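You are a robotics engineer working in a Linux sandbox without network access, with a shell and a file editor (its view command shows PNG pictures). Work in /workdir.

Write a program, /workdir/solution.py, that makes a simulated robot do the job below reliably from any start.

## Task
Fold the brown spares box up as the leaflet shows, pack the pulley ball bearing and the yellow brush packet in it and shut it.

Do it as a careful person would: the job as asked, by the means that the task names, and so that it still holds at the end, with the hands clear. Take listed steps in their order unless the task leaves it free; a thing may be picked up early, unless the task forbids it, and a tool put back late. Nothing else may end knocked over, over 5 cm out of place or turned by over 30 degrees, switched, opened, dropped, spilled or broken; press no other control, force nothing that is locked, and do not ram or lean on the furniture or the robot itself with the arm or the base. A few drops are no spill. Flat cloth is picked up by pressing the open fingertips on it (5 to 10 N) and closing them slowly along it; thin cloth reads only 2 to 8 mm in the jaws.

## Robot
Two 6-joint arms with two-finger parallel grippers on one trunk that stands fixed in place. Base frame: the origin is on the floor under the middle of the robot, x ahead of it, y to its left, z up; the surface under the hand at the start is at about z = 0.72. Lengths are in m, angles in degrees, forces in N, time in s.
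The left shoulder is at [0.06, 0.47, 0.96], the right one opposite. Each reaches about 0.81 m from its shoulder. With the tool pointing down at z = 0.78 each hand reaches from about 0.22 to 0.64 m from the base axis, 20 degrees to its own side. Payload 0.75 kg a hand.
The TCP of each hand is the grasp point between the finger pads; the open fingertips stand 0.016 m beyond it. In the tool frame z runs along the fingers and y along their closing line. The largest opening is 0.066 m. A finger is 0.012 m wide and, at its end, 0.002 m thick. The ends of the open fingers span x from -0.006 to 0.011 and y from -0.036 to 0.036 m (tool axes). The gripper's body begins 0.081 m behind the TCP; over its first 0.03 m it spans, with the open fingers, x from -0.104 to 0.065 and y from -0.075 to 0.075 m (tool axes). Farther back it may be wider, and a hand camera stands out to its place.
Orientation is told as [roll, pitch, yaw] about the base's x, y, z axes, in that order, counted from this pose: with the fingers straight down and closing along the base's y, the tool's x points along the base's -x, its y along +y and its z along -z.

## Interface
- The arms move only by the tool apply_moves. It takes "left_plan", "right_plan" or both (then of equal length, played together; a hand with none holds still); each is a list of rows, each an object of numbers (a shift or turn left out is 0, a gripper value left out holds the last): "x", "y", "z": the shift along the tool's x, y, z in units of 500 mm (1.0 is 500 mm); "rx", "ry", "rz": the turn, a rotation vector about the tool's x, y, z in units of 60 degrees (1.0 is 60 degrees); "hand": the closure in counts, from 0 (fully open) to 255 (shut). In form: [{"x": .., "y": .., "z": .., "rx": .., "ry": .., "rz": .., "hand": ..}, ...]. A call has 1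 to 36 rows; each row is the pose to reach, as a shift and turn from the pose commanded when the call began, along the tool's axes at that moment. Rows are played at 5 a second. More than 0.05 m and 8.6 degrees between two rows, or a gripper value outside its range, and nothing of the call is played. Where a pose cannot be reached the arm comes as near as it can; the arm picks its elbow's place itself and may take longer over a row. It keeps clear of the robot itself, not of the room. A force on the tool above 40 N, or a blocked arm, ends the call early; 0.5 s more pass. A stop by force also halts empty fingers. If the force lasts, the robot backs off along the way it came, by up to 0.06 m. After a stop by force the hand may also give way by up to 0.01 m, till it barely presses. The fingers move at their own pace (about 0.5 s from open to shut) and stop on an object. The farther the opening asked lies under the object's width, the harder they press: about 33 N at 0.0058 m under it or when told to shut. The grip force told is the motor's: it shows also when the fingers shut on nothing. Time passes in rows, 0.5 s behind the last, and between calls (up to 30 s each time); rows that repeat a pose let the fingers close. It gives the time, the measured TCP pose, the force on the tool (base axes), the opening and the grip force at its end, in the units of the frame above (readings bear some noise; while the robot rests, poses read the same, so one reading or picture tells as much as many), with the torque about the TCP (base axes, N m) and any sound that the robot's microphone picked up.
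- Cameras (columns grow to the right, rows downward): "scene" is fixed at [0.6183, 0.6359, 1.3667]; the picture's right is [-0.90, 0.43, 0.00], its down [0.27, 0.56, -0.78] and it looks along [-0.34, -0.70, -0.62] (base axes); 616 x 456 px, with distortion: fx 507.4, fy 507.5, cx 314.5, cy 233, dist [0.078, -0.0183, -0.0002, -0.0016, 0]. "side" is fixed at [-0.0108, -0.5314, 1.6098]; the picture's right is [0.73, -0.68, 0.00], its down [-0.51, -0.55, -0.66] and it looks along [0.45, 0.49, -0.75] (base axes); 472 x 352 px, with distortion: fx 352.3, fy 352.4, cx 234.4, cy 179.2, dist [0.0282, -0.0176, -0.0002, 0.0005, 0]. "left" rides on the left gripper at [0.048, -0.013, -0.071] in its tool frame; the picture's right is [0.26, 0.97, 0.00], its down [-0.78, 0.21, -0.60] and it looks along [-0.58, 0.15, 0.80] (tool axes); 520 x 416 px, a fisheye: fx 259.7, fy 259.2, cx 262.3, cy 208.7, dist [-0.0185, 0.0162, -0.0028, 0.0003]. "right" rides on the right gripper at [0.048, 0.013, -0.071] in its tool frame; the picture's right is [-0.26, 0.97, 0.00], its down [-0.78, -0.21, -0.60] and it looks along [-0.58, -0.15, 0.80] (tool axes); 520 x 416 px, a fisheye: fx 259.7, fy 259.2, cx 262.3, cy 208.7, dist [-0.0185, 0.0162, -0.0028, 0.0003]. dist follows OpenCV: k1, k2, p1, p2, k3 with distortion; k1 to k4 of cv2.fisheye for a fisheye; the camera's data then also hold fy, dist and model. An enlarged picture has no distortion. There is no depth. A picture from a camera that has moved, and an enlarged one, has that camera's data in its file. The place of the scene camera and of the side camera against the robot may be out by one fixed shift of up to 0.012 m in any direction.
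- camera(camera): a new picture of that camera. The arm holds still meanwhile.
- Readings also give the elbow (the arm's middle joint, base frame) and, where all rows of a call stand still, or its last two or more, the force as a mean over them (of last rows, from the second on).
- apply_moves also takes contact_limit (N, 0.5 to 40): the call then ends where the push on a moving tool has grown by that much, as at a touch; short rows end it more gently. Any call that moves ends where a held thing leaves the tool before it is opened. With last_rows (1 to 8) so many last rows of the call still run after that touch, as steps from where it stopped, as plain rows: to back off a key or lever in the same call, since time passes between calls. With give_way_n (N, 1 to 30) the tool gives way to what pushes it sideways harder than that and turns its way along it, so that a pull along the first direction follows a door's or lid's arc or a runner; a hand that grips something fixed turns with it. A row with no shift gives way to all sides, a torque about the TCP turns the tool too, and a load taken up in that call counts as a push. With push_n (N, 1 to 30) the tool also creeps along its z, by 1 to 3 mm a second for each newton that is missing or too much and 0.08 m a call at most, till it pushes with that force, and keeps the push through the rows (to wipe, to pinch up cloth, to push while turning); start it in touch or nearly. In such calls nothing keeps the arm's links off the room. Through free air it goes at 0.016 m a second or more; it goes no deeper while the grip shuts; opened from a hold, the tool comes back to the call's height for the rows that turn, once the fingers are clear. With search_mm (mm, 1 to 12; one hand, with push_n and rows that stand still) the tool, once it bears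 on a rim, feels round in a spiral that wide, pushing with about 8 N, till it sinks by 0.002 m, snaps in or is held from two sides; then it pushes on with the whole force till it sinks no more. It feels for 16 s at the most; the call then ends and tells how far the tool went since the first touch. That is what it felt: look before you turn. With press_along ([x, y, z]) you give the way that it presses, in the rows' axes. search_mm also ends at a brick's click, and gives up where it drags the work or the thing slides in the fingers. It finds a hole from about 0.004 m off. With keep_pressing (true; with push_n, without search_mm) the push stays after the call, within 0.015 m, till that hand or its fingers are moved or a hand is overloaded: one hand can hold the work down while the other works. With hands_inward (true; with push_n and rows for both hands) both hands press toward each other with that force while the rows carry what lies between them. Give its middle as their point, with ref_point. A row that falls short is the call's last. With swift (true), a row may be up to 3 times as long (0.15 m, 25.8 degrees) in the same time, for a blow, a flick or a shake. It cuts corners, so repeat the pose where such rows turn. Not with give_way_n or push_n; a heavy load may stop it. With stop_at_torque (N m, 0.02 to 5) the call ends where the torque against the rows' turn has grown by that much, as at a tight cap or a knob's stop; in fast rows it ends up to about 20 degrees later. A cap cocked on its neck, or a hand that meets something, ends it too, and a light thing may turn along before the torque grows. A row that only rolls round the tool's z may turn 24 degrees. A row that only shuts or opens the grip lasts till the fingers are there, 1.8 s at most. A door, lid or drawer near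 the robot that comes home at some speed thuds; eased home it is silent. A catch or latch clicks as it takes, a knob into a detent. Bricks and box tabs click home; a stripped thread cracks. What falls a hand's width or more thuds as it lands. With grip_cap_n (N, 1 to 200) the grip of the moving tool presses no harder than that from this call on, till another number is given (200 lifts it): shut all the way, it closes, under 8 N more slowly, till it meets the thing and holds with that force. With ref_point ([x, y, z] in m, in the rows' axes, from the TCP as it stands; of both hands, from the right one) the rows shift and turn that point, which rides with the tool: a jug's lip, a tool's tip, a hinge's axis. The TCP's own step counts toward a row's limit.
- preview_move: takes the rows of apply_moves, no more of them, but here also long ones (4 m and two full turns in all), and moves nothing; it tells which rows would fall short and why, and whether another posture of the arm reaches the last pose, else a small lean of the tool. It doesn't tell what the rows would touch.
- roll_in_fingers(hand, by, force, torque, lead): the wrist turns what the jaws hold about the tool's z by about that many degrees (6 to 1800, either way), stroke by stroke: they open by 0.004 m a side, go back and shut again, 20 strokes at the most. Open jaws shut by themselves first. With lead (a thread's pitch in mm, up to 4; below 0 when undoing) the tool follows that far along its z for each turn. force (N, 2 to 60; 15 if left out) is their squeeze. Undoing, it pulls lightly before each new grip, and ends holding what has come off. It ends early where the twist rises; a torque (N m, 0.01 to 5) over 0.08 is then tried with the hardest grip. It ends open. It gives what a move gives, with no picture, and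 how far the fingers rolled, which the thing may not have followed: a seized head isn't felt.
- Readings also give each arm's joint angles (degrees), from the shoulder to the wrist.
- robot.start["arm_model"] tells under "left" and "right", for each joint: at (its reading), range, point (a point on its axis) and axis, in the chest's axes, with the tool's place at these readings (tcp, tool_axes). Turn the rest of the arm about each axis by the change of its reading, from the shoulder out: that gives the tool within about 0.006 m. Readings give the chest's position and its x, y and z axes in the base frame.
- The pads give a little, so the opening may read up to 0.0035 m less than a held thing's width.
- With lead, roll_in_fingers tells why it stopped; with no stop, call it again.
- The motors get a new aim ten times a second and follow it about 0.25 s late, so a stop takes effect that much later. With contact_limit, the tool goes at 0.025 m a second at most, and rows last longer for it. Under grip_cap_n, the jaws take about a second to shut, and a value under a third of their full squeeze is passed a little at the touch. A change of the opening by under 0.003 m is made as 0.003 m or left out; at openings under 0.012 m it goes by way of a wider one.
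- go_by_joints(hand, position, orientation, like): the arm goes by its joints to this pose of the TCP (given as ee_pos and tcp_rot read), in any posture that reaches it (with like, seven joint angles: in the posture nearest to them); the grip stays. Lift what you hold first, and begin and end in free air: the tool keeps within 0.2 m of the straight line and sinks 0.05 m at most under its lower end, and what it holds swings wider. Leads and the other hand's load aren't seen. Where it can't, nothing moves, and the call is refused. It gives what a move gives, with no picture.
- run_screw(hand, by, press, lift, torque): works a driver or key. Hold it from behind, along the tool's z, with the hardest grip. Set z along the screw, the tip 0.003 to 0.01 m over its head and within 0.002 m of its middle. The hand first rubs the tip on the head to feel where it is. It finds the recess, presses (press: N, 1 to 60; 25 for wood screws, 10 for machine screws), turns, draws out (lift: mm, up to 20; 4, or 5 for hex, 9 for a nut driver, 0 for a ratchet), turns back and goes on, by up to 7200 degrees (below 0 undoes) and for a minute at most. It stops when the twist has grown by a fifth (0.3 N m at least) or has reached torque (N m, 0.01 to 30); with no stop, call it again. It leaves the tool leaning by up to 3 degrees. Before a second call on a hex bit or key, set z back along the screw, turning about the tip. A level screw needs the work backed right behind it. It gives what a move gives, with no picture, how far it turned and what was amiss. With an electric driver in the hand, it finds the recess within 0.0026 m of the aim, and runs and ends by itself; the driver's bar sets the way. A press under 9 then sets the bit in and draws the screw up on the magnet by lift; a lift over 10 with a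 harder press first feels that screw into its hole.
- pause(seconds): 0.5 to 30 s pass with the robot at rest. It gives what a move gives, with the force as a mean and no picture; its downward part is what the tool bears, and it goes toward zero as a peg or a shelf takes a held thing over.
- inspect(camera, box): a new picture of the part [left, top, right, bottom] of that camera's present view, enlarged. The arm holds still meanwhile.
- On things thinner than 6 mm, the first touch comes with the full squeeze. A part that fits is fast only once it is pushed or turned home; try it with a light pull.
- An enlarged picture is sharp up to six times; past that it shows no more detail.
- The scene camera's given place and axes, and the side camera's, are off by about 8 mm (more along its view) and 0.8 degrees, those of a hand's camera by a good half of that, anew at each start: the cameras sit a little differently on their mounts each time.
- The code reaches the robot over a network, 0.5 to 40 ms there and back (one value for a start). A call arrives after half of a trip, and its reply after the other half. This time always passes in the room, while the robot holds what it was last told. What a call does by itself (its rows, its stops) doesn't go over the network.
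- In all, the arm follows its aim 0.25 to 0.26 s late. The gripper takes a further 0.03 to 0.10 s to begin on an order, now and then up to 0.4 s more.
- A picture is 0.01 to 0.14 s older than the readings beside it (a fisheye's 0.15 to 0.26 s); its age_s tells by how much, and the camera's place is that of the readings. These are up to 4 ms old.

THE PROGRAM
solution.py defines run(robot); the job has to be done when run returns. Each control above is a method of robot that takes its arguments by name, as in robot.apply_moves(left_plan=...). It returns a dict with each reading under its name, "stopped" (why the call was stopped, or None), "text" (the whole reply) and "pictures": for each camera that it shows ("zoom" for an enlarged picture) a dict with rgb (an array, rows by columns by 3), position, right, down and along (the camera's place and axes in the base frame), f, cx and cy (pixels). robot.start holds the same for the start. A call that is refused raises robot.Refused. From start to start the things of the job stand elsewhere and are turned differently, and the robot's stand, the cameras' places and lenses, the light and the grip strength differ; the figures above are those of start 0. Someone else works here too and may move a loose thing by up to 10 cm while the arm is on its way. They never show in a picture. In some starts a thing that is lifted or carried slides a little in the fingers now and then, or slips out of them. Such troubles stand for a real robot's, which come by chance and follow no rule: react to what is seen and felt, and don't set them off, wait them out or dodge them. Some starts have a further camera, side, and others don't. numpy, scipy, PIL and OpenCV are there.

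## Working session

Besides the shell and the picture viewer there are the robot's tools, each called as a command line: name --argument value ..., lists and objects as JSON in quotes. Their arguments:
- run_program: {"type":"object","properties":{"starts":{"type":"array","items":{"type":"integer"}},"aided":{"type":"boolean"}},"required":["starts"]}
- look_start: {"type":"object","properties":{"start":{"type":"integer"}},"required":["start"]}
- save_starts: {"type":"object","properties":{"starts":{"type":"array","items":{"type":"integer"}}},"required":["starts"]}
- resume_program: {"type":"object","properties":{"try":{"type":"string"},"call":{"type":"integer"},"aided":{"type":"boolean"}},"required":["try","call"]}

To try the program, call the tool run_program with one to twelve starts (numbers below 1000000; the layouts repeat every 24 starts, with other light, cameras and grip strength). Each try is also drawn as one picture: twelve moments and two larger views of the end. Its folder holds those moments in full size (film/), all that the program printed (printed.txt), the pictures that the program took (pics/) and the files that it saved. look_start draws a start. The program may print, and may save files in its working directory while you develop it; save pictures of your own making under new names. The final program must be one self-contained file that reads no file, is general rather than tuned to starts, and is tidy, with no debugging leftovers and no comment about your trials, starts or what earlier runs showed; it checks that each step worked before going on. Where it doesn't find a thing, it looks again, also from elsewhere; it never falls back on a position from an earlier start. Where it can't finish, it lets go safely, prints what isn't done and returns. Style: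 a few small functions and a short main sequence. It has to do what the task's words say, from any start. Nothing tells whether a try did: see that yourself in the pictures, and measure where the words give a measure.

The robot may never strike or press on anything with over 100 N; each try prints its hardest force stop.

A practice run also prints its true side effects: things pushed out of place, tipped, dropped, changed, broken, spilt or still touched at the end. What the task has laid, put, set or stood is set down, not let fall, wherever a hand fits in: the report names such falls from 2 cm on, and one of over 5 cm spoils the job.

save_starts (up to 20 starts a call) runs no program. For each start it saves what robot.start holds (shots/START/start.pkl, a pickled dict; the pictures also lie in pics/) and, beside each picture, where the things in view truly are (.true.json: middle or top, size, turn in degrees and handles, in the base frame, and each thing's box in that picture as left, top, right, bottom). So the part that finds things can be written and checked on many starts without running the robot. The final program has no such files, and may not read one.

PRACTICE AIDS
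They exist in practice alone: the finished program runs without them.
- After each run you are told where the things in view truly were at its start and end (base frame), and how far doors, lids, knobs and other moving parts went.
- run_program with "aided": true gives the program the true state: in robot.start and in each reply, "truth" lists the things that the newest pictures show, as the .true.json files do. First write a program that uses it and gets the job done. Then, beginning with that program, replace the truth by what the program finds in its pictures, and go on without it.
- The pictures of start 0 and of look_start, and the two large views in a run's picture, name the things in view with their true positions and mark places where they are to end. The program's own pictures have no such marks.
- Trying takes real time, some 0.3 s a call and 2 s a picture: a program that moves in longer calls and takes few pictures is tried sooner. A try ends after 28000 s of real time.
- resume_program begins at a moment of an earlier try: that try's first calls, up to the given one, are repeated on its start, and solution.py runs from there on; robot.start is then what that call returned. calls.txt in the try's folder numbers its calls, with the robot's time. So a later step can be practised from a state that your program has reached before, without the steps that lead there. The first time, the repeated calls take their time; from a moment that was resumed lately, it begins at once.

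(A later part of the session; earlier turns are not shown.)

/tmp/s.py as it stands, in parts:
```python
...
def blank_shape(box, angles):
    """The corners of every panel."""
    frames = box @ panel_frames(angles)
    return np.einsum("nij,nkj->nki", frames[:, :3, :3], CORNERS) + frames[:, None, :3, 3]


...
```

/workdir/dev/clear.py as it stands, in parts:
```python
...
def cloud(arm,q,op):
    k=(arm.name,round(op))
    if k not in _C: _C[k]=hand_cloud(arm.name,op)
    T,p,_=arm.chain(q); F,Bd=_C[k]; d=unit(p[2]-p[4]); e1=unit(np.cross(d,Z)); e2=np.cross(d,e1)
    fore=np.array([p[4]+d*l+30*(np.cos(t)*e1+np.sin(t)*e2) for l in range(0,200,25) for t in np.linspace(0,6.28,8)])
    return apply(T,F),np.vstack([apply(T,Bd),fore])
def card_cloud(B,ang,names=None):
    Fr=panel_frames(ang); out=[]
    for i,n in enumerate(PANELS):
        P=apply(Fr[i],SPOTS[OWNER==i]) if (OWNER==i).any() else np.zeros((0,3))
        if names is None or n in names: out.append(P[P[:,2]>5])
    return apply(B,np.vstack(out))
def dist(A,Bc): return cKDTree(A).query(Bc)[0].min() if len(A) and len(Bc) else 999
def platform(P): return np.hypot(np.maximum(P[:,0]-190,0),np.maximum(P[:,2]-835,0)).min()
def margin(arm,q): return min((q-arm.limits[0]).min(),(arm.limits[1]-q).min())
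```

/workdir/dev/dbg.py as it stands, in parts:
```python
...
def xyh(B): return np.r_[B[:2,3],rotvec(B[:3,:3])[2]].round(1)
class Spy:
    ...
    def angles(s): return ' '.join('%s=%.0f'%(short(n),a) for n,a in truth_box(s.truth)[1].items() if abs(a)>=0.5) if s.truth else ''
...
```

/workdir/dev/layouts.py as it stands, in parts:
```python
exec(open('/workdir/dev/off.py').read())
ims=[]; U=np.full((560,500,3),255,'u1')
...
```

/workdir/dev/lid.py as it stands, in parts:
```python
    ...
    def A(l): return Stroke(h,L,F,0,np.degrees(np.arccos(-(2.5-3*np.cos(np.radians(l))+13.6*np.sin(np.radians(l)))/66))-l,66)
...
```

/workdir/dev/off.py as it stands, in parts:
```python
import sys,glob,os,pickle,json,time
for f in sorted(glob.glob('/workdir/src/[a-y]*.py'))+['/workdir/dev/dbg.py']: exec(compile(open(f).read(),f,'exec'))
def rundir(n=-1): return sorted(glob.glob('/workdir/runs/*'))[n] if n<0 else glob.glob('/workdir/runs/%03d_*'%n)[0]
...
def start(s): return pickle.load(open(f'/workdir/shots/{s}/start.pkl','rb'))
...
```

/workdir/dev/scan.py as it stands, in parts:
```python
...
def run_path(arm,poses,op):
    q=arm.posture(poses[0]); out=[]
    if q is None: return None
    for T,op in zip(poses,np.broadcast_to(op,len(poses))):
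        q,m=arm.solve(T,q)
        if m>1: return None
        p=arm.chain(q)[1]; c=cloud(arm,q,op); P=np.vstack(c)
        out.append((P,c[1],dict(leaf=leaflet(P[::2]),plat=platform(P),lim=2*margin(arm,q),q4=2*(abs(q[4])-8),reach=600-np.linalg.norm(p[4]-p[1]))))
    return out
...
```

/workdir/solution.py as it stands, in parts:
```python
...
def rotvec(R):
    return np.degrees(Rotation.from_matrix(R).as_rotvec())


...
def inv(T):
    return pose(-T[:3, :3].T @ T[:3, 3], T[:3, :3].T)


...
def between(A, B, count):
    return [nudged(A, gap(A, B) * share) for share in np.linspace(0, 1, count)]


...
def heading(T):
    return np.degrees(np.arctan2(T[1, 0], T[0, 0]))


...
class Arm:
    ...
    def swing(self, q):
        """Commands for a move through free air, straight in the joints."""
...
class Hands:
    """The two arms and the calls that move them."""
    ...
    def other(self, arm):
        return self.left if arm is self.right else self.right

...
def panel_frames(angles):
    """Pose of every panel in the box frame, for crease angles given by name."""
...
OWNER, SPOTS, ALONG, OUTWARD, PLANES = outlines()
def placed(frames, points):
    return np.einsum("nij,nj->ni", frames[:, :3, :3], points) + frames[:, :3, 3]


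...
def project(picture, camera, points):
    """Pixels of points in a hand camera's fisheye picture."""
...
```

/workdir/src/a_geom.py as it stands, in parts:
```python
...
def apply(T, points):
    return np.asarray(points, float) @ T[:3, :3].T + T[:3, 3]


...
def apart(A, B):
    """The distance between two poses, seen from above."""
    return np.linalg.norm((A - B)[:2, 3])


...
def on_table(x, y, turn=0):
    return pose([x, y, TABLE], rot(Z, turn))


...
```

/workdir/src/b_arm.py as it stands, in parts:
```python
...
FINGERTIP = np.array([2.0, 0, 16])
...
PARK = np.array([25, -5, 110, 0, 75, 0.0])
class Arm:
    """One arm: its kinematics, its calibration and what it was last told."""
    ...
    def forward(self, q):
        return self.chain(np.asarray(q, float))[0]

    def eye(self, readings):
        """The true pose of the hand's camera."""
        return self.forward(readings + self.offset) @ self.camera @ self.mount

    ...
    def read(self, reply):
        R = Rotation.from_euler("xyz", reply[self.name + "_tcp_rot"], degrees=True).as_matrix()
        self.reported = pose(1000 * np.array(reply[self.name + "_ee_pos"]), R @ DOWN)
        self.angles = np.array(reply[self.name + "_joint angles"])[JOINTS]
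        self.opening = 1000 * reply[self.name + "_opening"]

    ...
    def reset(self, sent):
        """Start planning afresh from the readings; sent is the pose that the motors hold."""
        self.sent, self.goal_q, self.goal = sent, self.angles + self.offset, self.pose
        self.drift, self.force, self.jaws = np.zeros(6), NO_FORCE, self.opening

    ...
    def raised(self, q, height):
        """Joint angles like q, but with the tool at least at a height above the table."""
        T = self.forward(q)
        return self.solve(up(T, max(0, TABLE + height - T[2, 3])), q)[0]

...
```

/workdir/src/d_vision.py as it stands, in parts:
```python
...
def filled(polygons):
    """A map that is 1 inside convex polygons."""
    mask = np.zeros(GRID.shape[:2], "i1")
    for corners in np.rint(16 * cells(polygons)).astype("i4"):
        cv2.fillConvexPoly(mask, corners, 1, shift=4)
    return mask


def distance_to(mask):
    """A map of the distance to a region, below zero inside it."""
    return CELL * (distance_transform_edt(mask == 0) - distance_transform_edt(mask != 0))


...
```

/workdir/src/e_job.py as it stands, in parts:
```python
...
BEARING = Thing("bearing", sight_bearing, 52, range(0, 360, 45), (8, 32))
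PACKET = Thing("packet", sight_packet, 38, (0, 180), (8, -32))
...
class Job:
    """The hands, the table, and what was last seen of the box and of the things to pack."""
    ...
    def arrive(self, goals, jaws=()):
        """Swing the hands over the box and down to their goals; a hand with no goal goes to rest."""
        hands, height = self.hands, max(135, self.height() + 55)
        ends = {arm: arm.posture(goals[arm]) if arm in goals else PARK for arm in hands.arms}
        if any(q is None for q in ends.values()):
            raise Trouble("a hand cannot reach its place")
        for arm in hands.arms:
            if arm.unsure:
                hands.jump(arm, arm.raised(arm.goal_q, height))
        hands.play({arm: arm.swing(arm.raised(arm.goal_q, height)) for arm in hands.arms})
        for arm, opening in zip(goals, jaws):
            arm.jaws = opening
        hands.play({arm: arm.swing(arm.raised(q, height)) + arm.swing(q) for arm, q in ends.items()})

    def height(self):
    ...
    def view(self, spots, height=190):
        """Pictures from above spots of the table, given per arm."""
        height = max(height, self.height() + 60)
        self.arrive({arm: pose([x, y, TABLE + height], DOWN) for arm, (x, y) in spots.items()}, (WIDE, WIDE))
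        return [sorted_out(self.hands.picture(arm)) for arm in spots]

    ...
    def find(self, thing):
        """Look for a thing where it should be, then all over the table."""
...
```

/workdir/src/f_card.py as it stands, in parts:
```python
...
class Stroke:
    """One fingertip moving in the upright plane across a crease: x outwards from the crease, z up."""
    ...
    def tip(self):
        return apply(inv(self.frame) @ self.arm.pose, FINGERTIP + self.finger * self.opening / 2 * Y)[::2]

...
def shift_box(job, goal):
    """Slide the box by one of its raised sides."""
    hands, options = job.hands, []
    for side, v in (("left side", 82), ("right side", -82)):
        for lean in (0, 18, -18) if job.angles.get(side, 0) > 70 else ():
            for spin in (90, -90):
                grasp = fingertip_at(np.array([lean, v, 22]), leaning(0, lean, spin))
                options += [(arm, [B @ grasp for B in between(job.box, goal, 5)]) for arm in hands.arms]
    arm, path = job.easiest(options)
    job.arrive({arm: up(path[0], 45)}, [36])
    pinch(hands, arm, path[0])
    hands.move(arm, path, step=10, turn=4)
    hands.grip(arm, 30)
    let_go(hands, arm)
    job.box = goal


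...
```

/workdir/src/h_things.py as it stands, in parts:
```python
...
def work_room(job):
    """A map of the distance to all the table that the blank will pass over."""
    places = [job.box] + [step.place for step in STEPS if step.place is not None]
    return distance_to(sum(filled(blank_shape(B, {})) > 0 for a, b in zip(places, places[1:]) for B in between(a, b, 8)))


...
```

```bash
cd /workdir && rm -f dev/e[0-9]*.py dev/lid.py dev/common.py dev/scan.py && sed -i 's#src/\[a-y\]\*#src/[a-y]*#' dev/off.py && cat > dev/dry.py <<'E'
exec(open('/workdir/dev/off.py').read()); exec(open('/workdir/dev/clear.py').read())
_cmd=Arm.command
def _c(self,q,force):
    T=_cmd(self,q,force); return (q.copy(),T)
Arm.command=_c
LEAFS=((435,-228,-73),(500,-220,-80),(550,-210,-93),(585,-50,-85),(590,-115,-94),(615,10,-90),(600,60,-46))
LEAF=[inv(on_table(*c)) for c in LEAFS]
def leaflet(P):
    out=[]
    for T in LEAF:
        p=apply(T,P); out.append(np.sqrt(np.maximum(-p[:,0],0)**2+np.maximum((0.36*p[:,2]-p[:,1])*.94,0)**2+np.maximum(p[:,2]-265,0)**2).min())
    return min(out)
class DryHands(Hands):
    def __init__(s,job):
        st=start(3); s.job=job; s.left,s.right=s.arms=Arm(st,'left'),Arm(st,'right'); s.clear(); s.every=3; s.clicks=0; s.held=1.7
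        for a in s.arms: a.angles=PARK.copy(); a.reset(None); a.sent=(PARK,None); a.unsure=False
    def clear(s): s.m=dict(hands=999,platform=999,leaflet=999,limit=999,q4=999,table=999,card=999,transit=999); s.rows=0; s.where={}; s.transit=False
    def wait(s,t): s.rows+=5*t
    def picture(s,arm): s.rows+=4
    def low(s,k,v,a):
        if v<s.m[k]: s.m[k]=v; s.where[k]=(a.name[0],round(s.rows/5),a.forward(a.angles)[:3,3].round().tolist())
    def play(s,commands,carrying=False,**kw):
        if not any(commands.values()): return
        n=max(map(len,commands.values())); s.rows+=n+3; s.clicks+=1
        for i in sorted(set(range(0,n,s.every))|{n-1}):
            for a,c in commands.items():
                if c: a.sent=c[min(i,len(c)-1)]; a.angles=a.sent[0]; a.opening=a.jaws or s.held
            C=[cloud(a,a.angles,a.jaws) for a in s.arms]; A=[np.vstack(c) for c in C]
            s.low('hands',dist(A[0][::2],A[1][::2]),s.left); card=card_cloud(s.job.box,s.job.angles) if s.job.angles else []
            for a,P,c in zip(s.arms,A,C):
                if a not in commands: continue
                s.low('platform',platform(P),a); s.low('leaflet',leaflet(P),a); s.low('limit',margin(a,a.angles),a)
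                s.low('table',c[1][:,2].min()-720,a); s.low('card',dist(card,c[1]),a)
                if s.transit: s.low('transit',dist(card,c[0]),a)
                if a.goal[2,3]<760: s.low('q4',abs(a.angles[4]),a)
def sorted_out(p): return p
class DryJob(Job):
    def __init__(s,box,bearing=(393,183),packet=(416,-233,-55),leaves=LEAFS[1:]):
        s.box=on_table(*box); s.angles={}; s.hands=DryHands(s); s.locked=False; s.things={BEARING:on_table(*bearing),PACKET:on_table(*packet)}
        s.top=GRID[...,0]>200; s.room=distance_to(filled(np.array([apply(on_table(*c),[[0,0,0],[400,0,0],[400,300,0],[0,300,0]]) for c in leaves])))
    def arrive(s,*a): s.hands.transit=True; Job.arrive(s,*a); s.hands.transit=False
    def look(s,changed=()):
        s.angles={**dict.fromkeys(changed,-10),**s.angles}
        x,y=np.clip(blank_shape(s.box,s.angles).mean((0,1))[:2],(300,-60),(385,75)); s.view({a:(x-10,y+a.side*115) for a in s.hands.arms})
    def spot(s,*a): return True
    def run(s,tag,f,*a):
        h=s.hands; h.clear(); t=time.process_time()
        try: f(*a); e=''
        except Trouble as x: e='!! '+str(x)
        print('%-28s'%tag,' '.join('%s=%.0f'%kv for kv in h.m.items()),'t=%.0f'%(h.rows/5),{k:v for k,v in h.where.items() if h.m[k]<dict(limit=4,q4=12,table=10).get(k,10)} or '',e)
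    def step(s,st):
        s.hands.held=st.subject.width if isinstance(st.subject,Thing) else 1.7
        if st.done(s,st.subject): return
        if st.place is not None and apart(s.box,st.place)>18: s.run('  bring',bring_box,s,st.place)
        def go():
            st.act(s,st.subject)
            if st.subject=='front': s.angles.update(rim=14,inner=14)
            s.find(st.subject) if isinstance(st.subject,Thing) else s.look(st.creases)
        s.run(st.what,go)
Stroke.tip=lambda s: apply(inv(s.frame)@s.arm.goal,FINGERTIP+s.finger*s.opening/2*Y)[::2]
E
cat > /tmp/a.py <<'E'
exec(open('/workdir/dev/dry.py').read())
j=DryJob((324,-33,-2))
for st in STEPS: j.step(st)
print({t.name:xyh(T) for t,T in j.things.items()})
E
time python3 /tmp/a.py
```

```text
set the bearing aside        hands=404 platform=128 leaflet=152 limit=32 q4=39 table=99 card=999 transit=999 t=23  
set the packet aside         hands=351 platform=107 leaflet=4 limit=31 q4=42 table=73 card=999 transit=999 t=22 {'leaflet': ('r', 12, [412.0, -278.0, 739.0])} 
  bring                      hands=80 platform=73 leaflet=37 limit=31 q4=23 table=60 card=999 transit=999 t=22  
fold up the left side        hands=31 platform=55 leaflet=109 limit=26 q4=23 table=18 card=168 transit=74 t=49  
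fold up the right side       hands=31 platform=55 leaflet=32 limit=28 q4=24 table=18 card=25 transit=57 t=49  
  bring                      hands=54 platform=38 leaflet=75 limit=22 q4=33 table=92 card=53 transit=30 t=25  
fold in the left front ear   hands=31 platform=21 leaflet=87 limit=12 q4=29 table=32 card=70 transit=36 t=38  
fold in the left back ear    hands=31 platform=21 leaflet=39 limit=12 q4=29 table=32 card=69 transit=36 t=38  
  bring                      hands=65 platform=129 leaflet=79 limit=12 q4=44 table=96 card=68 transit=30 t=19  
fold in the right front ear  hands=63 platform=70 leaflet=89 limit=7 q4=26 table=32 card=70 transit=36 t=38  
fold in the right back ear   hands=57 platform=70 leaflet=83 limit=16 q4=24 table=32 card=79 transit=36 t=39  
fold up the front wall       hands=31 platform=70 leaflet=14 limit=28 q4=26 table=18 card=40 transit=53 t=54  
roll the inner wall in       hands=28 platform=70 leaflet=47 limit=20 q4=28 table=18 card=33 transit=39 t=38  
  bring                      hands=70 platform=128 leaflet=42 limit=17 q4=40 table=96 card=67 transit=30 t=19  
fold up the flap             hands=3 platform=96 leaflet=113 limit=10 q4=28 table=52 card=18 transit=58 t=37 {'hands': ('l', 36, [312.0, 122.0, 910.0])} 
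  bring                      hands=80 platform=7 leaflet=124 limit=12 q4=57 table=116 card=74 transit=31 t=21 {'platform': ('r', 13, [260.0, -1.0, 758.0])} 
fold up the right wing       hands=37 platform=94 leaflet=72 limit=18 q4=30 table=46 card=54 transit=79 t=52  
fold up the left wing        hands=32 platform=115 leaflet=55 limit=16 q4=28 table=41 card=46 transit=50 t=48  
pack the bearing             hands=115 platform=57 leaflet=106 limit=28 q4=42 table=73 card=49 transit=46 t=22  
pack the packet              hands=115 platform=23 leaflet=0 limit=11 q4=38 table=99 card=59 transit=45 t=29 {'leaflet': ('r', 7, [417.0, -286.0, 750.0])} 
  bring                      hands=55 platform=7 leaflet=86 limit=13 q4=57 table=116 card=74 transit=31 t=22 {'platform': ('r', 6, [260.0, -1.0, 758.0])} 
raise the lid                hands=72 platform=92 leaflet=58 limit=31 q4=22 table=38 card=66 transit=28 t=38  
shut the lid                 hands=59 platform=37 leaflet=58 limit=30 q4=22 table=38 card=0 transit=35 t=58 {'card': ('l', 35, [315.0, 47.0, 780.0])} 
{'bearing': array([289.5, 109.6,   0. ]), 'packet': array([276.2,  47. ,  -5. ])}
real	0m25.766s
user	0m25.676s
sys	0m0.099s
```

```bash
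cd /workdir && df -h . | tail -1 && du -sh runs && python3 - <<'E'
p='/workdir/src/e_job.py'; s=open(p).read()
s=s.replace('''        hands.play({arm: arm.swing(arm.raised(q, height)) + arm.swing(q) for arm, q in ends.items()})
''','''        inward = {arm: arm.side * (arm.goal - arm.forward(q))[1, 3] for arm, q in ends.items()}
        waits = {arm: 6 * [arm.sent] * (inward[arm] > inward[hands.other(arm)] < -30) for arm in ends}
        hands.play({arm: waits[arm] + arm.swing(arm.raised(q, height)) + arm.swing(q) for arm, q in ends.items()})
'''.replace("(inward[arm] > inward[hands.other(arm)] < -30)","bool(inward[hands.other(arm)] < min(inward[arm], -30))"))
open(p,'w').write(s)
p='/workdir/src/f_card.py'; s=open(p).read()
s=s.replace("np.array([lean, v, 22])","np.array([1.7 * lean, v, 22])")
open(p,'w').write(s)
p='/workdir/src/h_things.py'; s=open(p).read()
s=s.replace('''    return distance_to(sum(filled(blank_shape(B, {})) > 0 for a, b in zip(places, places[1:]) for B in between(a, b, 8)))''','''    passed = [blank_shape(B, {}) for a, b in zip(places, places[1:]) if a is not b for B in between(a, b, 8)]
    return distance_to(filled(np.concatenate(passed)))''')
open(p,'w').write(s)
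E
cat > dev/dbg.py <<'E'
import pickle, json, time, contextlib, traceback
np.set_printoptions(suppress=True,linewidth=200)
TRUTHNAME={'front':'front wall','rim':'wall top','inner':'inner wall','back':'back wall','lid':'lid','flap':'lid flap'}
for w in('left ','right '): TRUTHNAME.update({w+'side':w+'side',w+'front ear':w+'front ear',w+'back ear':w+'back ear',w+'wing':w+'lid wing'})
THINGNAME={'bearing':'pulley ball bearing','packet':'yellow brush packet'}
def short(n): return ''.join(w[0] for w in n.split()).upper() if ' ' in n else n
def truth_box(tr):
    b=tr['brown spares box']; return on_table(b['centre'][0]*1000,b['centre'][1]*1000,b['yaw']+90),{n:tr[t]['now'] for n,t in TRUTHNAME.items() if t in tr}
def xyh(B): return np.r_[B[:2,3],rotvec(B[:3,:3])[2]].round(1)
E
cat > dev/harness.py <<'E'
class Spy:
    """wraps the robot: keeps truth, pictures and a call count"""
    def __init__(s,robot):
        s.r=robot; s.start=robot.start; s.Refused=robot.Refused; s.truth={}; s.pics=[]; s.n=0; s.log=[]; s.job=None; s.marks={}; s.note(robot.start,'start',{})
    def note(s,r,name,kw):
        for t in r.get('truth',[]): s.truth[t['name'].replace('brown spares box ','')]=t
        s.last=r if 'left_ee_pos' in r else s.last
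        e=dict({k:v for k,v in r.items() if k not in('pictures','truth','text','arm_model')},call=name,n=s.n)
        if s.job: e['goal']={a.name:(a.goal,np.array(a.force),a.offset) for a in s.job.hands.arms}
        if s.truth: e['truth']=(xyh(truth_box(s.truth)[0]),truth_box(s.truth)[1],s.truth['brown spares box']['tilt'])
        s.log.append(e)
        for k in('heard','stopped'):
            if r.get(k): print('  * call',s.n,k,r[k][:90])
        for k in r:
            if 'short' in k: print('  * call',s.n,k,r[k])
    def __getattr__(s,name):
        def call(**kw):
            r=getattr(s.r,name)(**kw); s.n+=1; s.note(r,name,kw); return r
        return call
    def mark(s,name):
        j=s.job; st={k:v for k,v in j.__dict__.items() if k not in('hands','things','top','room')}
        s.marks[name]=pickle.dumps(dict(arms=[a.__dict__ for a in j.hands.arms],truth=s.truth,n=s.n,job=st,things={t.name:T for t,T in j.things.items()}))
def _wrap(cls,name,after):
    f=getattr(cls,name)
    def g(self,*a,**k):
        r=f(self,*a,**k); after(self,r,*a,**k); return r
    setattr(cls,name,g)
_ROBOT=None; _LAST={}
def _picture(h,p,arm): _ROBOT.pics.append(dict(p,rgb=cv2.imencode('.png',p['rgb'])[1],arm=arm.name,n=_ROBOT.n,truth=dict(_ROBOT.truth)))
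def _look(j,r,changed=()):
    tr=_ROBOT.truth; ta=truth_box(tr)[1] if tr else {}
    show=[n for n in j.angles if n in changed or abs(j.angles[n]-ta.get(n,j.angles[n]))>4]
    print('  #%d look'%_ROBOT.n,xyh(j.box),('off %s'%(xyh(j.box)-xyh(truth_box(tr)[0])).round(1) if tr else ''),'pur %.2f'%_LAST['purity'],' '.join('%s=%.0f'%(short(n),j.angles[n])+('(%.0f)'%ta[n] if n in ta else '') for n in show))
def _spot(j,ok,thing,pics):
    t=_ROBOT.truth.get(THINGNAME[thing.name]); T=j.things.get(thing)
    print('  #%d spot'%_ROBOT.n,thing.name,'%.2f'%max(thing.sight(p,j.top)[0] for p in pics),xyh(T) if ok else 'NO',('off %s %.0f'%((T[:2,3]-np.array(t['centre'][:2])*1000).round(1),(heading(T)-t['yaw']+90)%180-90 if thing is PACKET else 0) if ok and t else ''))
def _survey(j,r):
    print('  #%d survey'%_ROBOT.n,xyh(j.box),('off %s'%(xyh(j.box)-xyh(truth_box(_ROBOT.truth)[0])).round(1) if _ROBOT.truth else ''),'misfit',np.round(_LAST['misfit'],1))
def _rub(s,ok,*a): print('  #%d rub'%_ROBOT.n,ok,s.tip().round())
_wrap(Hands,'picture',_picture); _wrap(Job,'look',_look); _wrap(Job,'spot',_spot); _wrap(Job,'survey',_survey); _wrap(Stroke,'rub_up',_rub)
_purity,_calibrate,_accomplish,_run,_init=purity,calibrate,accomplish,run,Job.__init__
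def purity(*a): _LAST['purity']=_purity(*a); return _LAST['purity']
def calibrate(*a): r=_calibrate(*a); _LAST['misfit']=r[1]; return r
def _jinit(j,robot): _init(j,robot); robot.job=j
Job.__init__=_jinit
def accomplish(job,step):
    k=[s.what for s in STEPS].index(step.what)
    if k>LAST: return False
    _ROBOT.mark(k); print('STEP',k,step.what,'call',_ROBOT.n,'t=%.0f'%_ROBOT.last['clock']); sys.stdout.flush()
    return _accomplish(job,step)
def resumed(spy,run,k):
    import glob
    d=pickle.load(open(glob.glob('/workdir/runs/%03d_*'%run)[0]+'/data.pkl','rb')); m=pickle.loads(d['marks'][k])
    h=Hands.__new__(Hands); h.robot=spy; h.arms=[]; h.clicks=0
    for a in m['arms']: arm=Arm.__new__(Arm); arm.__dict__.update(a); h.arms.append(arm)
    h.left,h.right=h.arms; j=spy.job=Job.__new__(Job); j.__dict__.update(m['job']); j.hands=h; j.top,j.room=d['maps']
    j.things={t:m['things'][t.name] for t in(BEARING,PACKET)}; spy.n=m['n']; spy.truth={**m['truth'],**spy.truth} if spy.truth else {}
    return j
import sys
def run(robot):
    global _ROBOT
    with open('log.txt','w') as f, contextlib.redirect_stdout(f):
        spy=_ROBOT=Spy(robot); t0=time.time()
        try:
            if RESUME:
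                j=resumed(spy,*RESUME)
                if 'experiment' in globals(): experiment(j)
                else:
                    for st in STEPS[RESUME[1]:]:
                        if not accomplish(j,st): print('Not done',st.what); break
                    j.arrive({})
            else: _run(spy)
        except Exception: traceback.print_exc(file=f)
        print('calls',spy.n,'sim',round(spy.last['clock']),'real',round(time.time()-t0),'cpu',round(time.process_time()),time.strftime('%H:%M:%S'))
        if spy.truth: print('END',' '.join('%s=%.0f'%(short(n),a) for n,a in truth_box(spy.truth)[1].items()))
        if spy.job: spy.mark('end'); pickle.dump(dict(log=spy.log,pics=spy.pics,marks=spy.marks,maps=(spy.job.top,spy.job.room)),open('data.pkl','wb'))
E
cat > build.sh <<'E'
#!/bin/bash
# build.sh final | build.sh LAST [RUN STEP [exp.py]]
cd /workdir; cat src/*.py > solution.py
[ "$1" = final ] && exit
{ echo; echo "LAST=$1"; [ -n "$2" ] && echo "RESUME=($2,$3)" || echo "RESUME=None"; cat dev/dbg.py dev/harness.py $4; } >> solution.py
E
cat > show.sh <<'E'
#!/bin/bash
# logs of the last N runs
cd /workdir; for r in $(ls -d runs/* | tail -${1:-1}); do echo "== $r"; sed -E 's/ +/ /g; s/\[ /[/g' $r/log.txt; done
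E
cat > dev/off.py <<'E'
import sys,glob,os,pickle,json,time
for f in sorted(glob.glob('/workdir/src/*.py'))+['/workdir/dev/dbg.py']: exec(compile(open(f).read(),f,'exec'))
def rundir(n=-1): return sorted(glob.glob('/workdir/runs/*'))[n] if n<0 else glob.glob('/workdir/runs/%03d_*'%n)[0]
def load(n=-1):
    """data of a run, with its arms (d['arms']) and usable pictures"""
    d=pickle.load(open(rundir(n)+'/data.pkl','rb')); d['marks']={k:pickle.loads(m) for k,m in d['marks'].items()}; d['arms']={}
    for a in d['marks']['end']['arms']: arm=d['arms'][a['name']]=Arm.__new__(Arm); arm.__dict__.update(a)
    for p in d['pics']: p['rgb']=cv2.imdecode(p['rgb'],1); p['arm']=d['arms'][p['arm']]
    return d
def start(s): return pickle.load(open(f'/workdir/shots/{s}/start.pkl','rb'))
def sheet(ims,cols=3,w=600,out='/tmp/m.png'):
    ims=[cv2.resize(i,(w,int(w*i.shape[0]/i.shape[1])),interpolation=cv2.INTER_AREA if i.shape[1]>w else cv2.INTER_CUBIC) for i in ims]; h=max(i.shape[0] for i in ims)
    M=np.zeros((h*((len(ims)+cols-1)//cols),w*cols,3),'u1')
    for k,i in enumerate(ims): M[k//cols*h:k//cols*h+i.shape[0],k%cols*w:k%cols*w+w]=i
    cv2.imwrite(out,M[...,::-1])
def overlay(p,box,ang,k=2):
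    im=cv2.resize(p['rgb'],None,fx=k,fy=k,interpolation=cv2.INTER_CUBIC); F=box@panel_frames(ang)
    for u in project(p,p['arm'].eye(p['readings']),placed(F[OWNER],SPOTS)): cv2.circle(im,tuple(((u+.5)*k).astype(int).clip(-9999,9999).tolist()),1,(255,255,255),-1)
    return im
def trace(d,first,last,names='lr',keys=()):
    """fingertip middle (actual, goal) in the true box frame per call"""
    for e in d['log']:
        if first<=e['n']<=last and 'left_opening' in e:
            B=on_table(*e['truth'][0]) if 'truth' in e else np.eye(4); out=[]
            for a in d['arms'].values():
                if a.name[0] in names: a.read(e); out+=[a.name[0],apply(inv(B)@a.pose,FINGERTIP).round().astype(int),apply(inv(B)@e['goal'][a.name][0],FINGERTIP).round().astype(int),'F',(B[:3,:3].T@e[a.name+'_force']).round().astype(int),'op%.0f'%a.opening]
            print(e['n'],*out,*([e['truth'][0].round().astype(int),'tilt',e['truth'][2],[round(e['truth'][1][k]) for k in keys]] if 'truth' in e else []))
E
cat > /tmp/a.py <<'E'
exec(open('/workdir/dev/dry.py').read())
j=DryJob((324,-33,-2))
for st in STEPS: j.step(st)
E
python3 /tmp/a.py | cut -c1-190 | grep '{'; ./build.sh 2; python3 solution.py
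```

```text
/dev/vda        252G  2.1G   80G   3% /
542M	runs
set the packet aside         hands=351 platform=107 leaflet=4 limit=31 q4=42 table=73 card=999 transit=999 t=22 {'leaflet': ('r', 12, [412.0, -278.0, 739.0])} 
  bring                      hands=80 platform=7 leaflet=121 limit=12 q4=57 table=116 card=74 transit=31 t=23 {'platform': ('r', 14, [260.0, -1.0, 758.0])} 
pack the packet              hands=178 platform=23 leaflet=0 limit=11 q4=38 table=99 card=59 transit=45 t=31 {'leaflet': ('r', 8, [417.0, -286.0, 750.0])} 
  bring                      hands=80 platform=7 leaflet=86 limit=13 q4=57 table=116 card=74 transit=31 t=23 {'platform': ('r', 7, [260.0, -1.0, 758.0])} 
shut the lid                 hands=59 platform=37 leaflet=58 limit=30 q4=22 table=38 card=0 transit=35 t=60 {'card': ('l', 37, [315.0, 47.0, 780.0])} 
```

run_program --starts '[19,7]' --aided true

```text
start 19: the program ran to its end; ended at 232 s after 116 calls; force stops 0; side effects: none; picture: runs/056_start19/film.png
truly, at the start (base frame, m): brown spares box middle [0.399, -0.02, 0.721], turned -9.0 degrees; pulley ball bearing middle [0.325, 0.304, 0.731], turned 34.0 degrees; brown spares box inside top [0.399, -0.018, 0.723], turned -9.0 degrees; yellow brush packet middle [0.377, -0.205, 0.731], turned -129.0 degrees; brown spares box inner wall middle [0.378, -0.144, 0.721], turned to 0.0 degrees (shut 90.0, open 0.0); brown spares box wall top middle [0.382, -0.122, 0.721], turned to -0.0 degrees (shut 90.0, open 0.0); brown spares box left front ear middle [0.286, -0.084, 0.721], turned to -0.0 degrees (shut 90.0, open 0.0); brown spares box front wall middle [0.386, -0.1, 0.721], turned to -0.0 degrees (shut 90.0, open 0.0); brown spares box left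 lid wing middle [0.335, 0.153, 0.721], turned to 0.0 degrees (shut 90.0, open 0.0); brown spares box left back ear middle [0.313, 0.076, 0.721], turned to 0.0 degrees (shut 90.0, open 0.0); brown spares box left side middle [0.299, -0.003, 0.721], turned to 0.0 degrees (shut 90.0, open 0.0); brown spares box lid middle [0.425, 0.136, 0.721], turned to -0.0 degrees (shut 90.0, open 0.0); brown spares box right front ear middle [0.485, -0.117, 0.721], turned to -0.0 degrees (shut 90.0, open 0.0); brown spares box back wall middle [0.412, 0.061, 0.721], turned to -0.0 degrees (shut 90.0, open 0.0); brown spares box lid flap middle [0.436, 0.206, 0.721], turned to 0.0 degrees (shut 90.0, open 0.0); brown spares box right side middle [0.499, -0.036, 0.721], turned to 0.0 degrees (shut 90.0, open 0.0)
truly, at the end (base frame, m): brown spares box middle [0.317, 0.02, 0.721], turned -93.0 degrees; pulley ball bearing middle [0.321, 0.38, 0.731], turned 34.0 degrees; brown spares box inside top [0.319, 0.02, 0.723], turned -93.0 degrees; yellow brush packet middle [0.366, -0.283, 0.731], turned -131.0 degrees; brown spares box left side middle [0.322, 0.103, 0.741], turned to 85.6 degrees (shut 90.0, open 0.0); brown spares box left back ear middle [0.402, 0.103, 0.74], turned to -10.6 degrees (shut 90.0, open 0.0); brown spares box left front ear middle [0.24, 0.112, 0.741], turned to -10.6 degrees (shut 90.0, open 0.0); brown spares box right back ear middle [0.392, -0.085, 0.722], turned to 0.3 degrees (shut 90.0, open 0.0); brown spares box right side middle [0.312, -0.081, 0.722], turned to 0.1 degrees (shut 90.0, open 0.0); brown spares box left lid wing middle [0.482, 0.103, 0.722], turned to 0.2 degrees (shut 90.0, open 0.0); brown spares box right lid wing middle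 [0.472, -0.08, 0.722], turned to 0.1 degrees (shut 90.0, open 0.0); brown spares box right front ear middle [0.23, -0.076, 0.722], turned to 0.2 degrees (shut 90.0, open 0.0); leaflet middle [0.703, -0.237, 0.853], turned -87.0 degrees; brown spares box back wall middle [0.399, 0.016, 0.722], turned to 0.0 degrees (shut 90.0, open 0.0); brown spares box front wall middle [0.236, 0.025, 0.722], turned to 0.1 degrees (shut 90.0, open 0.0); brown spares box wall top middle [0.213, 0.026, 0.722], turned to 0.3 degrees (shut 90.0, open 0.0)
truly, parts that move: brown spares box inner wall turns from 90 (shut) to 0 (open) degrees: 0 at the start, 0 to 0 on the way, 0 at the end; brown spares box wall top turns from 90 (shut) to 0 (open) degrees: -0 at the start, -0 to 0.3 on the way, 0.3 at the end; brown spares box left front ear turns from 90 (shut) to 0 (open) degrees: -0 at the start, -25.7 to 0.1 on the way, -10.6 at the end; brown spares box front wall turns from 90 (shut) to 0 (open) degrees: -0 at the start, -0 to 0.1 on the way, 0.1 at the end; brown spares box left lid wing turns from 90 (shut) to 0 (open) degrees: 0 at the start, 0 to 0.2 on the way, 0.2 at the end; brown spares box left back ear turns from 90 (shut) to 0 (open) degrees: 0 at the start, -25.7 to 0.1 on the way, -10.6 at the end; brown spares box left side turns from 90 (shut) to 0 (open) degrees: 0 at the start, -0.1 to 145.1 on the way, 85.6 at the end; brown spares box lid turns from 90 (shut) to 0 (open) degrees: -0 at the start, -0 to 0.3 on the way, -0 at the end

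start 7: the program ran to its end; ended at 188 s after 94 calls; force stops 0; side effects: none; picture: runs/056_start7/film.png
truly, at the start (base frame, m): brown spares box middle [0.327, -0.017, 0.721], turned -129.0 degrees; pulley ball bearing middle [0.399, 0.208, 0.731], turned 121.0 degrees; brown spares box inside top [0.328, -0.018, 0.723], turned -129.0 degrees; yellow brush packet middle [0.277, -0.275, 0.731], turned 130.0 degrees; brown spares box right lid wing middle [0.394, -0.188, 0.721], turned to 0.0 degrees (shut 90.0, open 0.0); brown spares box lid flap middle [0.505, -0.161, 0.721], turned to -0.0 degrees (shut 90.0, open 0.0); brown spares box right back ear middle [0.327, -0.146, 0.721], turned to 0.0 degrees (shut 90.0, open 0.0); brown spares box lid middle [0.45, -0.116, 0.721], turned to 0.0 degrees (shut 90.0, open 0.0); leaflet middle [0.59, -0.403, 0.853], turned -73.0 degrees; brown spares box left front ear middle [0.326, 0.113, 0.722], turned to 0.0 degrees (shut 90.0, open 0.0); brown spares box back wall middle [0.39, -0.068, 0.721], turned to -0.0 degrees (shut 90.0, open 0.0); brown spares box left side middle [0.391, 0.062, 0.721], turned to 0.0 degrees (shut 90.0, open 0.0); brown spares box front wall middle [0.264, 0.034, 0.722], turned to -0.0 degrees (shut 90.0, open 0.0); brown spares box wall top middle [0.246, 0.048, 0.722], turned to 0.0 degrees (shut 90.0, open 0.0); brown spares box inner wall middle [0.228, 0.062, 0.722], turned to 0.0 degrees (shut 90.0, open 0.0); brown spares box right side middle [0.264, -0.096, 0.721], turned to 0.0 degrees (shut 90.0, open 0.0)
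truly, at the end (base frame, m): brown spares box middle [0.324, 0.01, 0.721], turned -91.0 degrees; pulley ball bearing middle [0.455, 0.365, 0.731], turned 120.0 degrees; brown spares box inside top [0.326, 0.01, 0.723], turned -91.0 degrees; yellow brush packet middle [0.277, -0.275, 0.731], turned 130.0 degrees; leaflet middle [0.59, -0.403, 0.853], turned -73.0 degrees; brown spares box left side middle [0.326, 0.093, 0.741], turned to 85.1 degrees (shut 90.0, open 0.0); brown spares box left back ear middle [0.406, 0.095, 0.74], turned to -8.9 degrees (shut 90.0, open 0.0); brown spares box left front ear middle [0.244, 0.099, 0.741], turned to -8.9 degrees (shut 90.0, open 0.0); brown spares box right back ear middle [0.403, -0.092, 0.722], turned to 0.1 degrees (shut 90.0, open 0.0); brown spares box right side middle [0.322, -0.091, 0.722], turned to 0.1 degrees (shut 90.0, open 0.0); brown spares box right front ear middle [0.24, -0.089, 0.722], turned to 0.1 degrees (shut 90.0, open 0.0); brown spares box left lid wing middle [0.486, 0.098, 0.722], turned to 0.0 degrees (shut 90.0, open 0.0); brown spares box right lid wing middle [0.482, -0.084, 0.722], turned to 0.0 degrees (shut 90.0, open 0.0); brown spares box back wall middle [0.406, 0.009, 0.722], turned to 0.1 degrees (shut 90.0, open 0.0); brown spares box front wall middle [0.243, 0.012, 0.722], turned to 0.0 degrees (shut 90.0, open 0.0); brown spares box wall top middle [0.22, 0.012, 0.722], turned to -0.0 degrees (shut 90.0, open 0.0)
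truly, parts that move: brown spares box right lid wing turns from 90 (shut) to 0 (open) degrees: 0 at the start, 0 to 0 on the way, 0 at the end; brown spares box lid flap turns from 90 (shut) to 0 (open) degrees: -0 at the start, -0 to -0 on the way, -0 at the end; brown spares box right back ear turns from 90 (shut) to 0 (open) degrees: 0 at the start, 0 to 0.1 on the way, 0.1 at the end; brown spares box lid turns from 90 (shut) to 0 (open) degrees: 0 at the start, -0.1 to 0 on the way, -0.1 at the end; brown spares box left front ear turns from 90 (shut) to 0 (open) degrees: 0 at the start, -23 to 0.2 on the way, -8.9 at the end; brown spares box back wall turns from 90 (shut) to 0 (open) degrees: -0 at the start, -0 to 0.2 on the way, 0.1 at the end; brown spares box left side turns from 90 (shut) to 0 (open) degrees: 0 at the start, 0 to 144.1 on the way, 85.1 at the end; brown spares box front wall turns from 90 (shut) to 0 (open) degrees: -0 at the start, -0 to -0 on the way, 0 at the end
```

```bash
cd /workdir && ./show.sh 2
```

```text
== runs/056_start19
 #46 spot bearing 0.62 [325.6 304. 0. ] off [0.6 0. ] 0
 #46 spot packet 1.13 [375.8 -208. 50. ] off [-1.2 -3. ] -1
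 #46 survey [398.2 -22.8 80.3] off [-0.8 -2.8 -0.7] misfit [0.4 0.3 0.5 0.4 0.4 0.3 0.4 0.4 0.4 0.5 0.5 0.3 0.3]
STEP 0 set the bearing aside call 46 t=86
 #49 spot bearing 2.48 [326.7 302.7 0. ] off [1.7 -1.3] 0
 #59 spot bearing 2.31 [323.3 378.7 0. ] off [2.3 -1.3] 0
STEP 1 set the packet aside call 59 t=111
 #62 spot packet 1.14 [374.4 -208.7 52. ] off [-2.6 -3.7] 1
 #72 spot packet 1.14 [364.2 -286. 50. ] off [-1.8 -3. ] 1
STEP 2 fold up the left side call 72 t=132
 #82 look [334.6 -2. 15.2] off [-0.4 -3. -0.8] pur 0.99 
 #92 look [316.8 16.6 -3.5] off [-0.2 -3.4 -0.5] pur 0.99 
 #103 rub True [52. 32.]
 #115 look [317.7 17.1 -3.5] off [0.7 -2.9 -0.5] pur 0.99 LS=82(86) LFE=-10(-11) LBE=-11(-11)
Not done: fold up the right side, fold in the left front ear, fold in the left back ear, fold in the right front ear, fold in the right back ear, fold up the front wall, roll the inner wall in, fold up the flap, fold up the right wing, fold up the left wing, pack the bearing, pack the packet, raise the lid, shut the lid
calls 116 sim 232 real 286 cpu 11 19:30:45
END front=0 rim=0 inner=0 back=0 lid=-0 flap=-0 LS=86 LFE=-11 LBE=-11 LW=0 RS=0 RFE=0 RBE=0 RW=0
== runs/056_start7
 #46 spot bearing 2.07 [399. 205. 0.] off [0. -3.] 0
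 #46 spot packet 0.87 [272.3 -276.9 128. ] off [-4.7 -1.9] -2
 #46 survey [324. -19.6 -39.4] off [-3. -2.6 -0.4] misfit [0.3 0.4 0.3 0.3 0.3 0.2 0.3 0.6 0.4 0.4 0.4 0.5 0.5]
STEP 0 set the bearing aside call 46 t=87
 #49 spot bearing 2.40 [399. 205. 0.] off [0. -3.] 0
 #59 spot bearing 2.03 [457. 361. 0.] off [2. -4.] 0
STEP 1 set the packet aside call 59 t=111
STEP 2 fold up the left side call 59 t=111
 #69 look [321.7 7.2 -1.7] off [-2.3 -2.8 -0.7] pur 1.00 
 #81 rub True [51. 31.]
 #93 look [322.5 7.7 -1.7] off [-1.5 -2.3 -0.7] pur 0.99 LS=81(85) LFE=-8(-9) LBE=-8(-9)
Not done: fold up the right side, fold in the left front ear, fold in the left back ear, fold in the right front ear, fold in the right back ear, fold up the front wall, roll the inner wall in, fold up the flap, fold up the right wing, fold up the left wing, pack the bearing, pack the packet, raise the lid, shut the lid
calls 94 sim 188 real 223 cpu 9 19:29:42
END front=0 rim=-0 inner=-0 back=0 lid=-0 flap=-0 LS=85 LFE=-9 LBE=-9 LW=0 RS=0 RFE=0 RBE=0 RW=0
```

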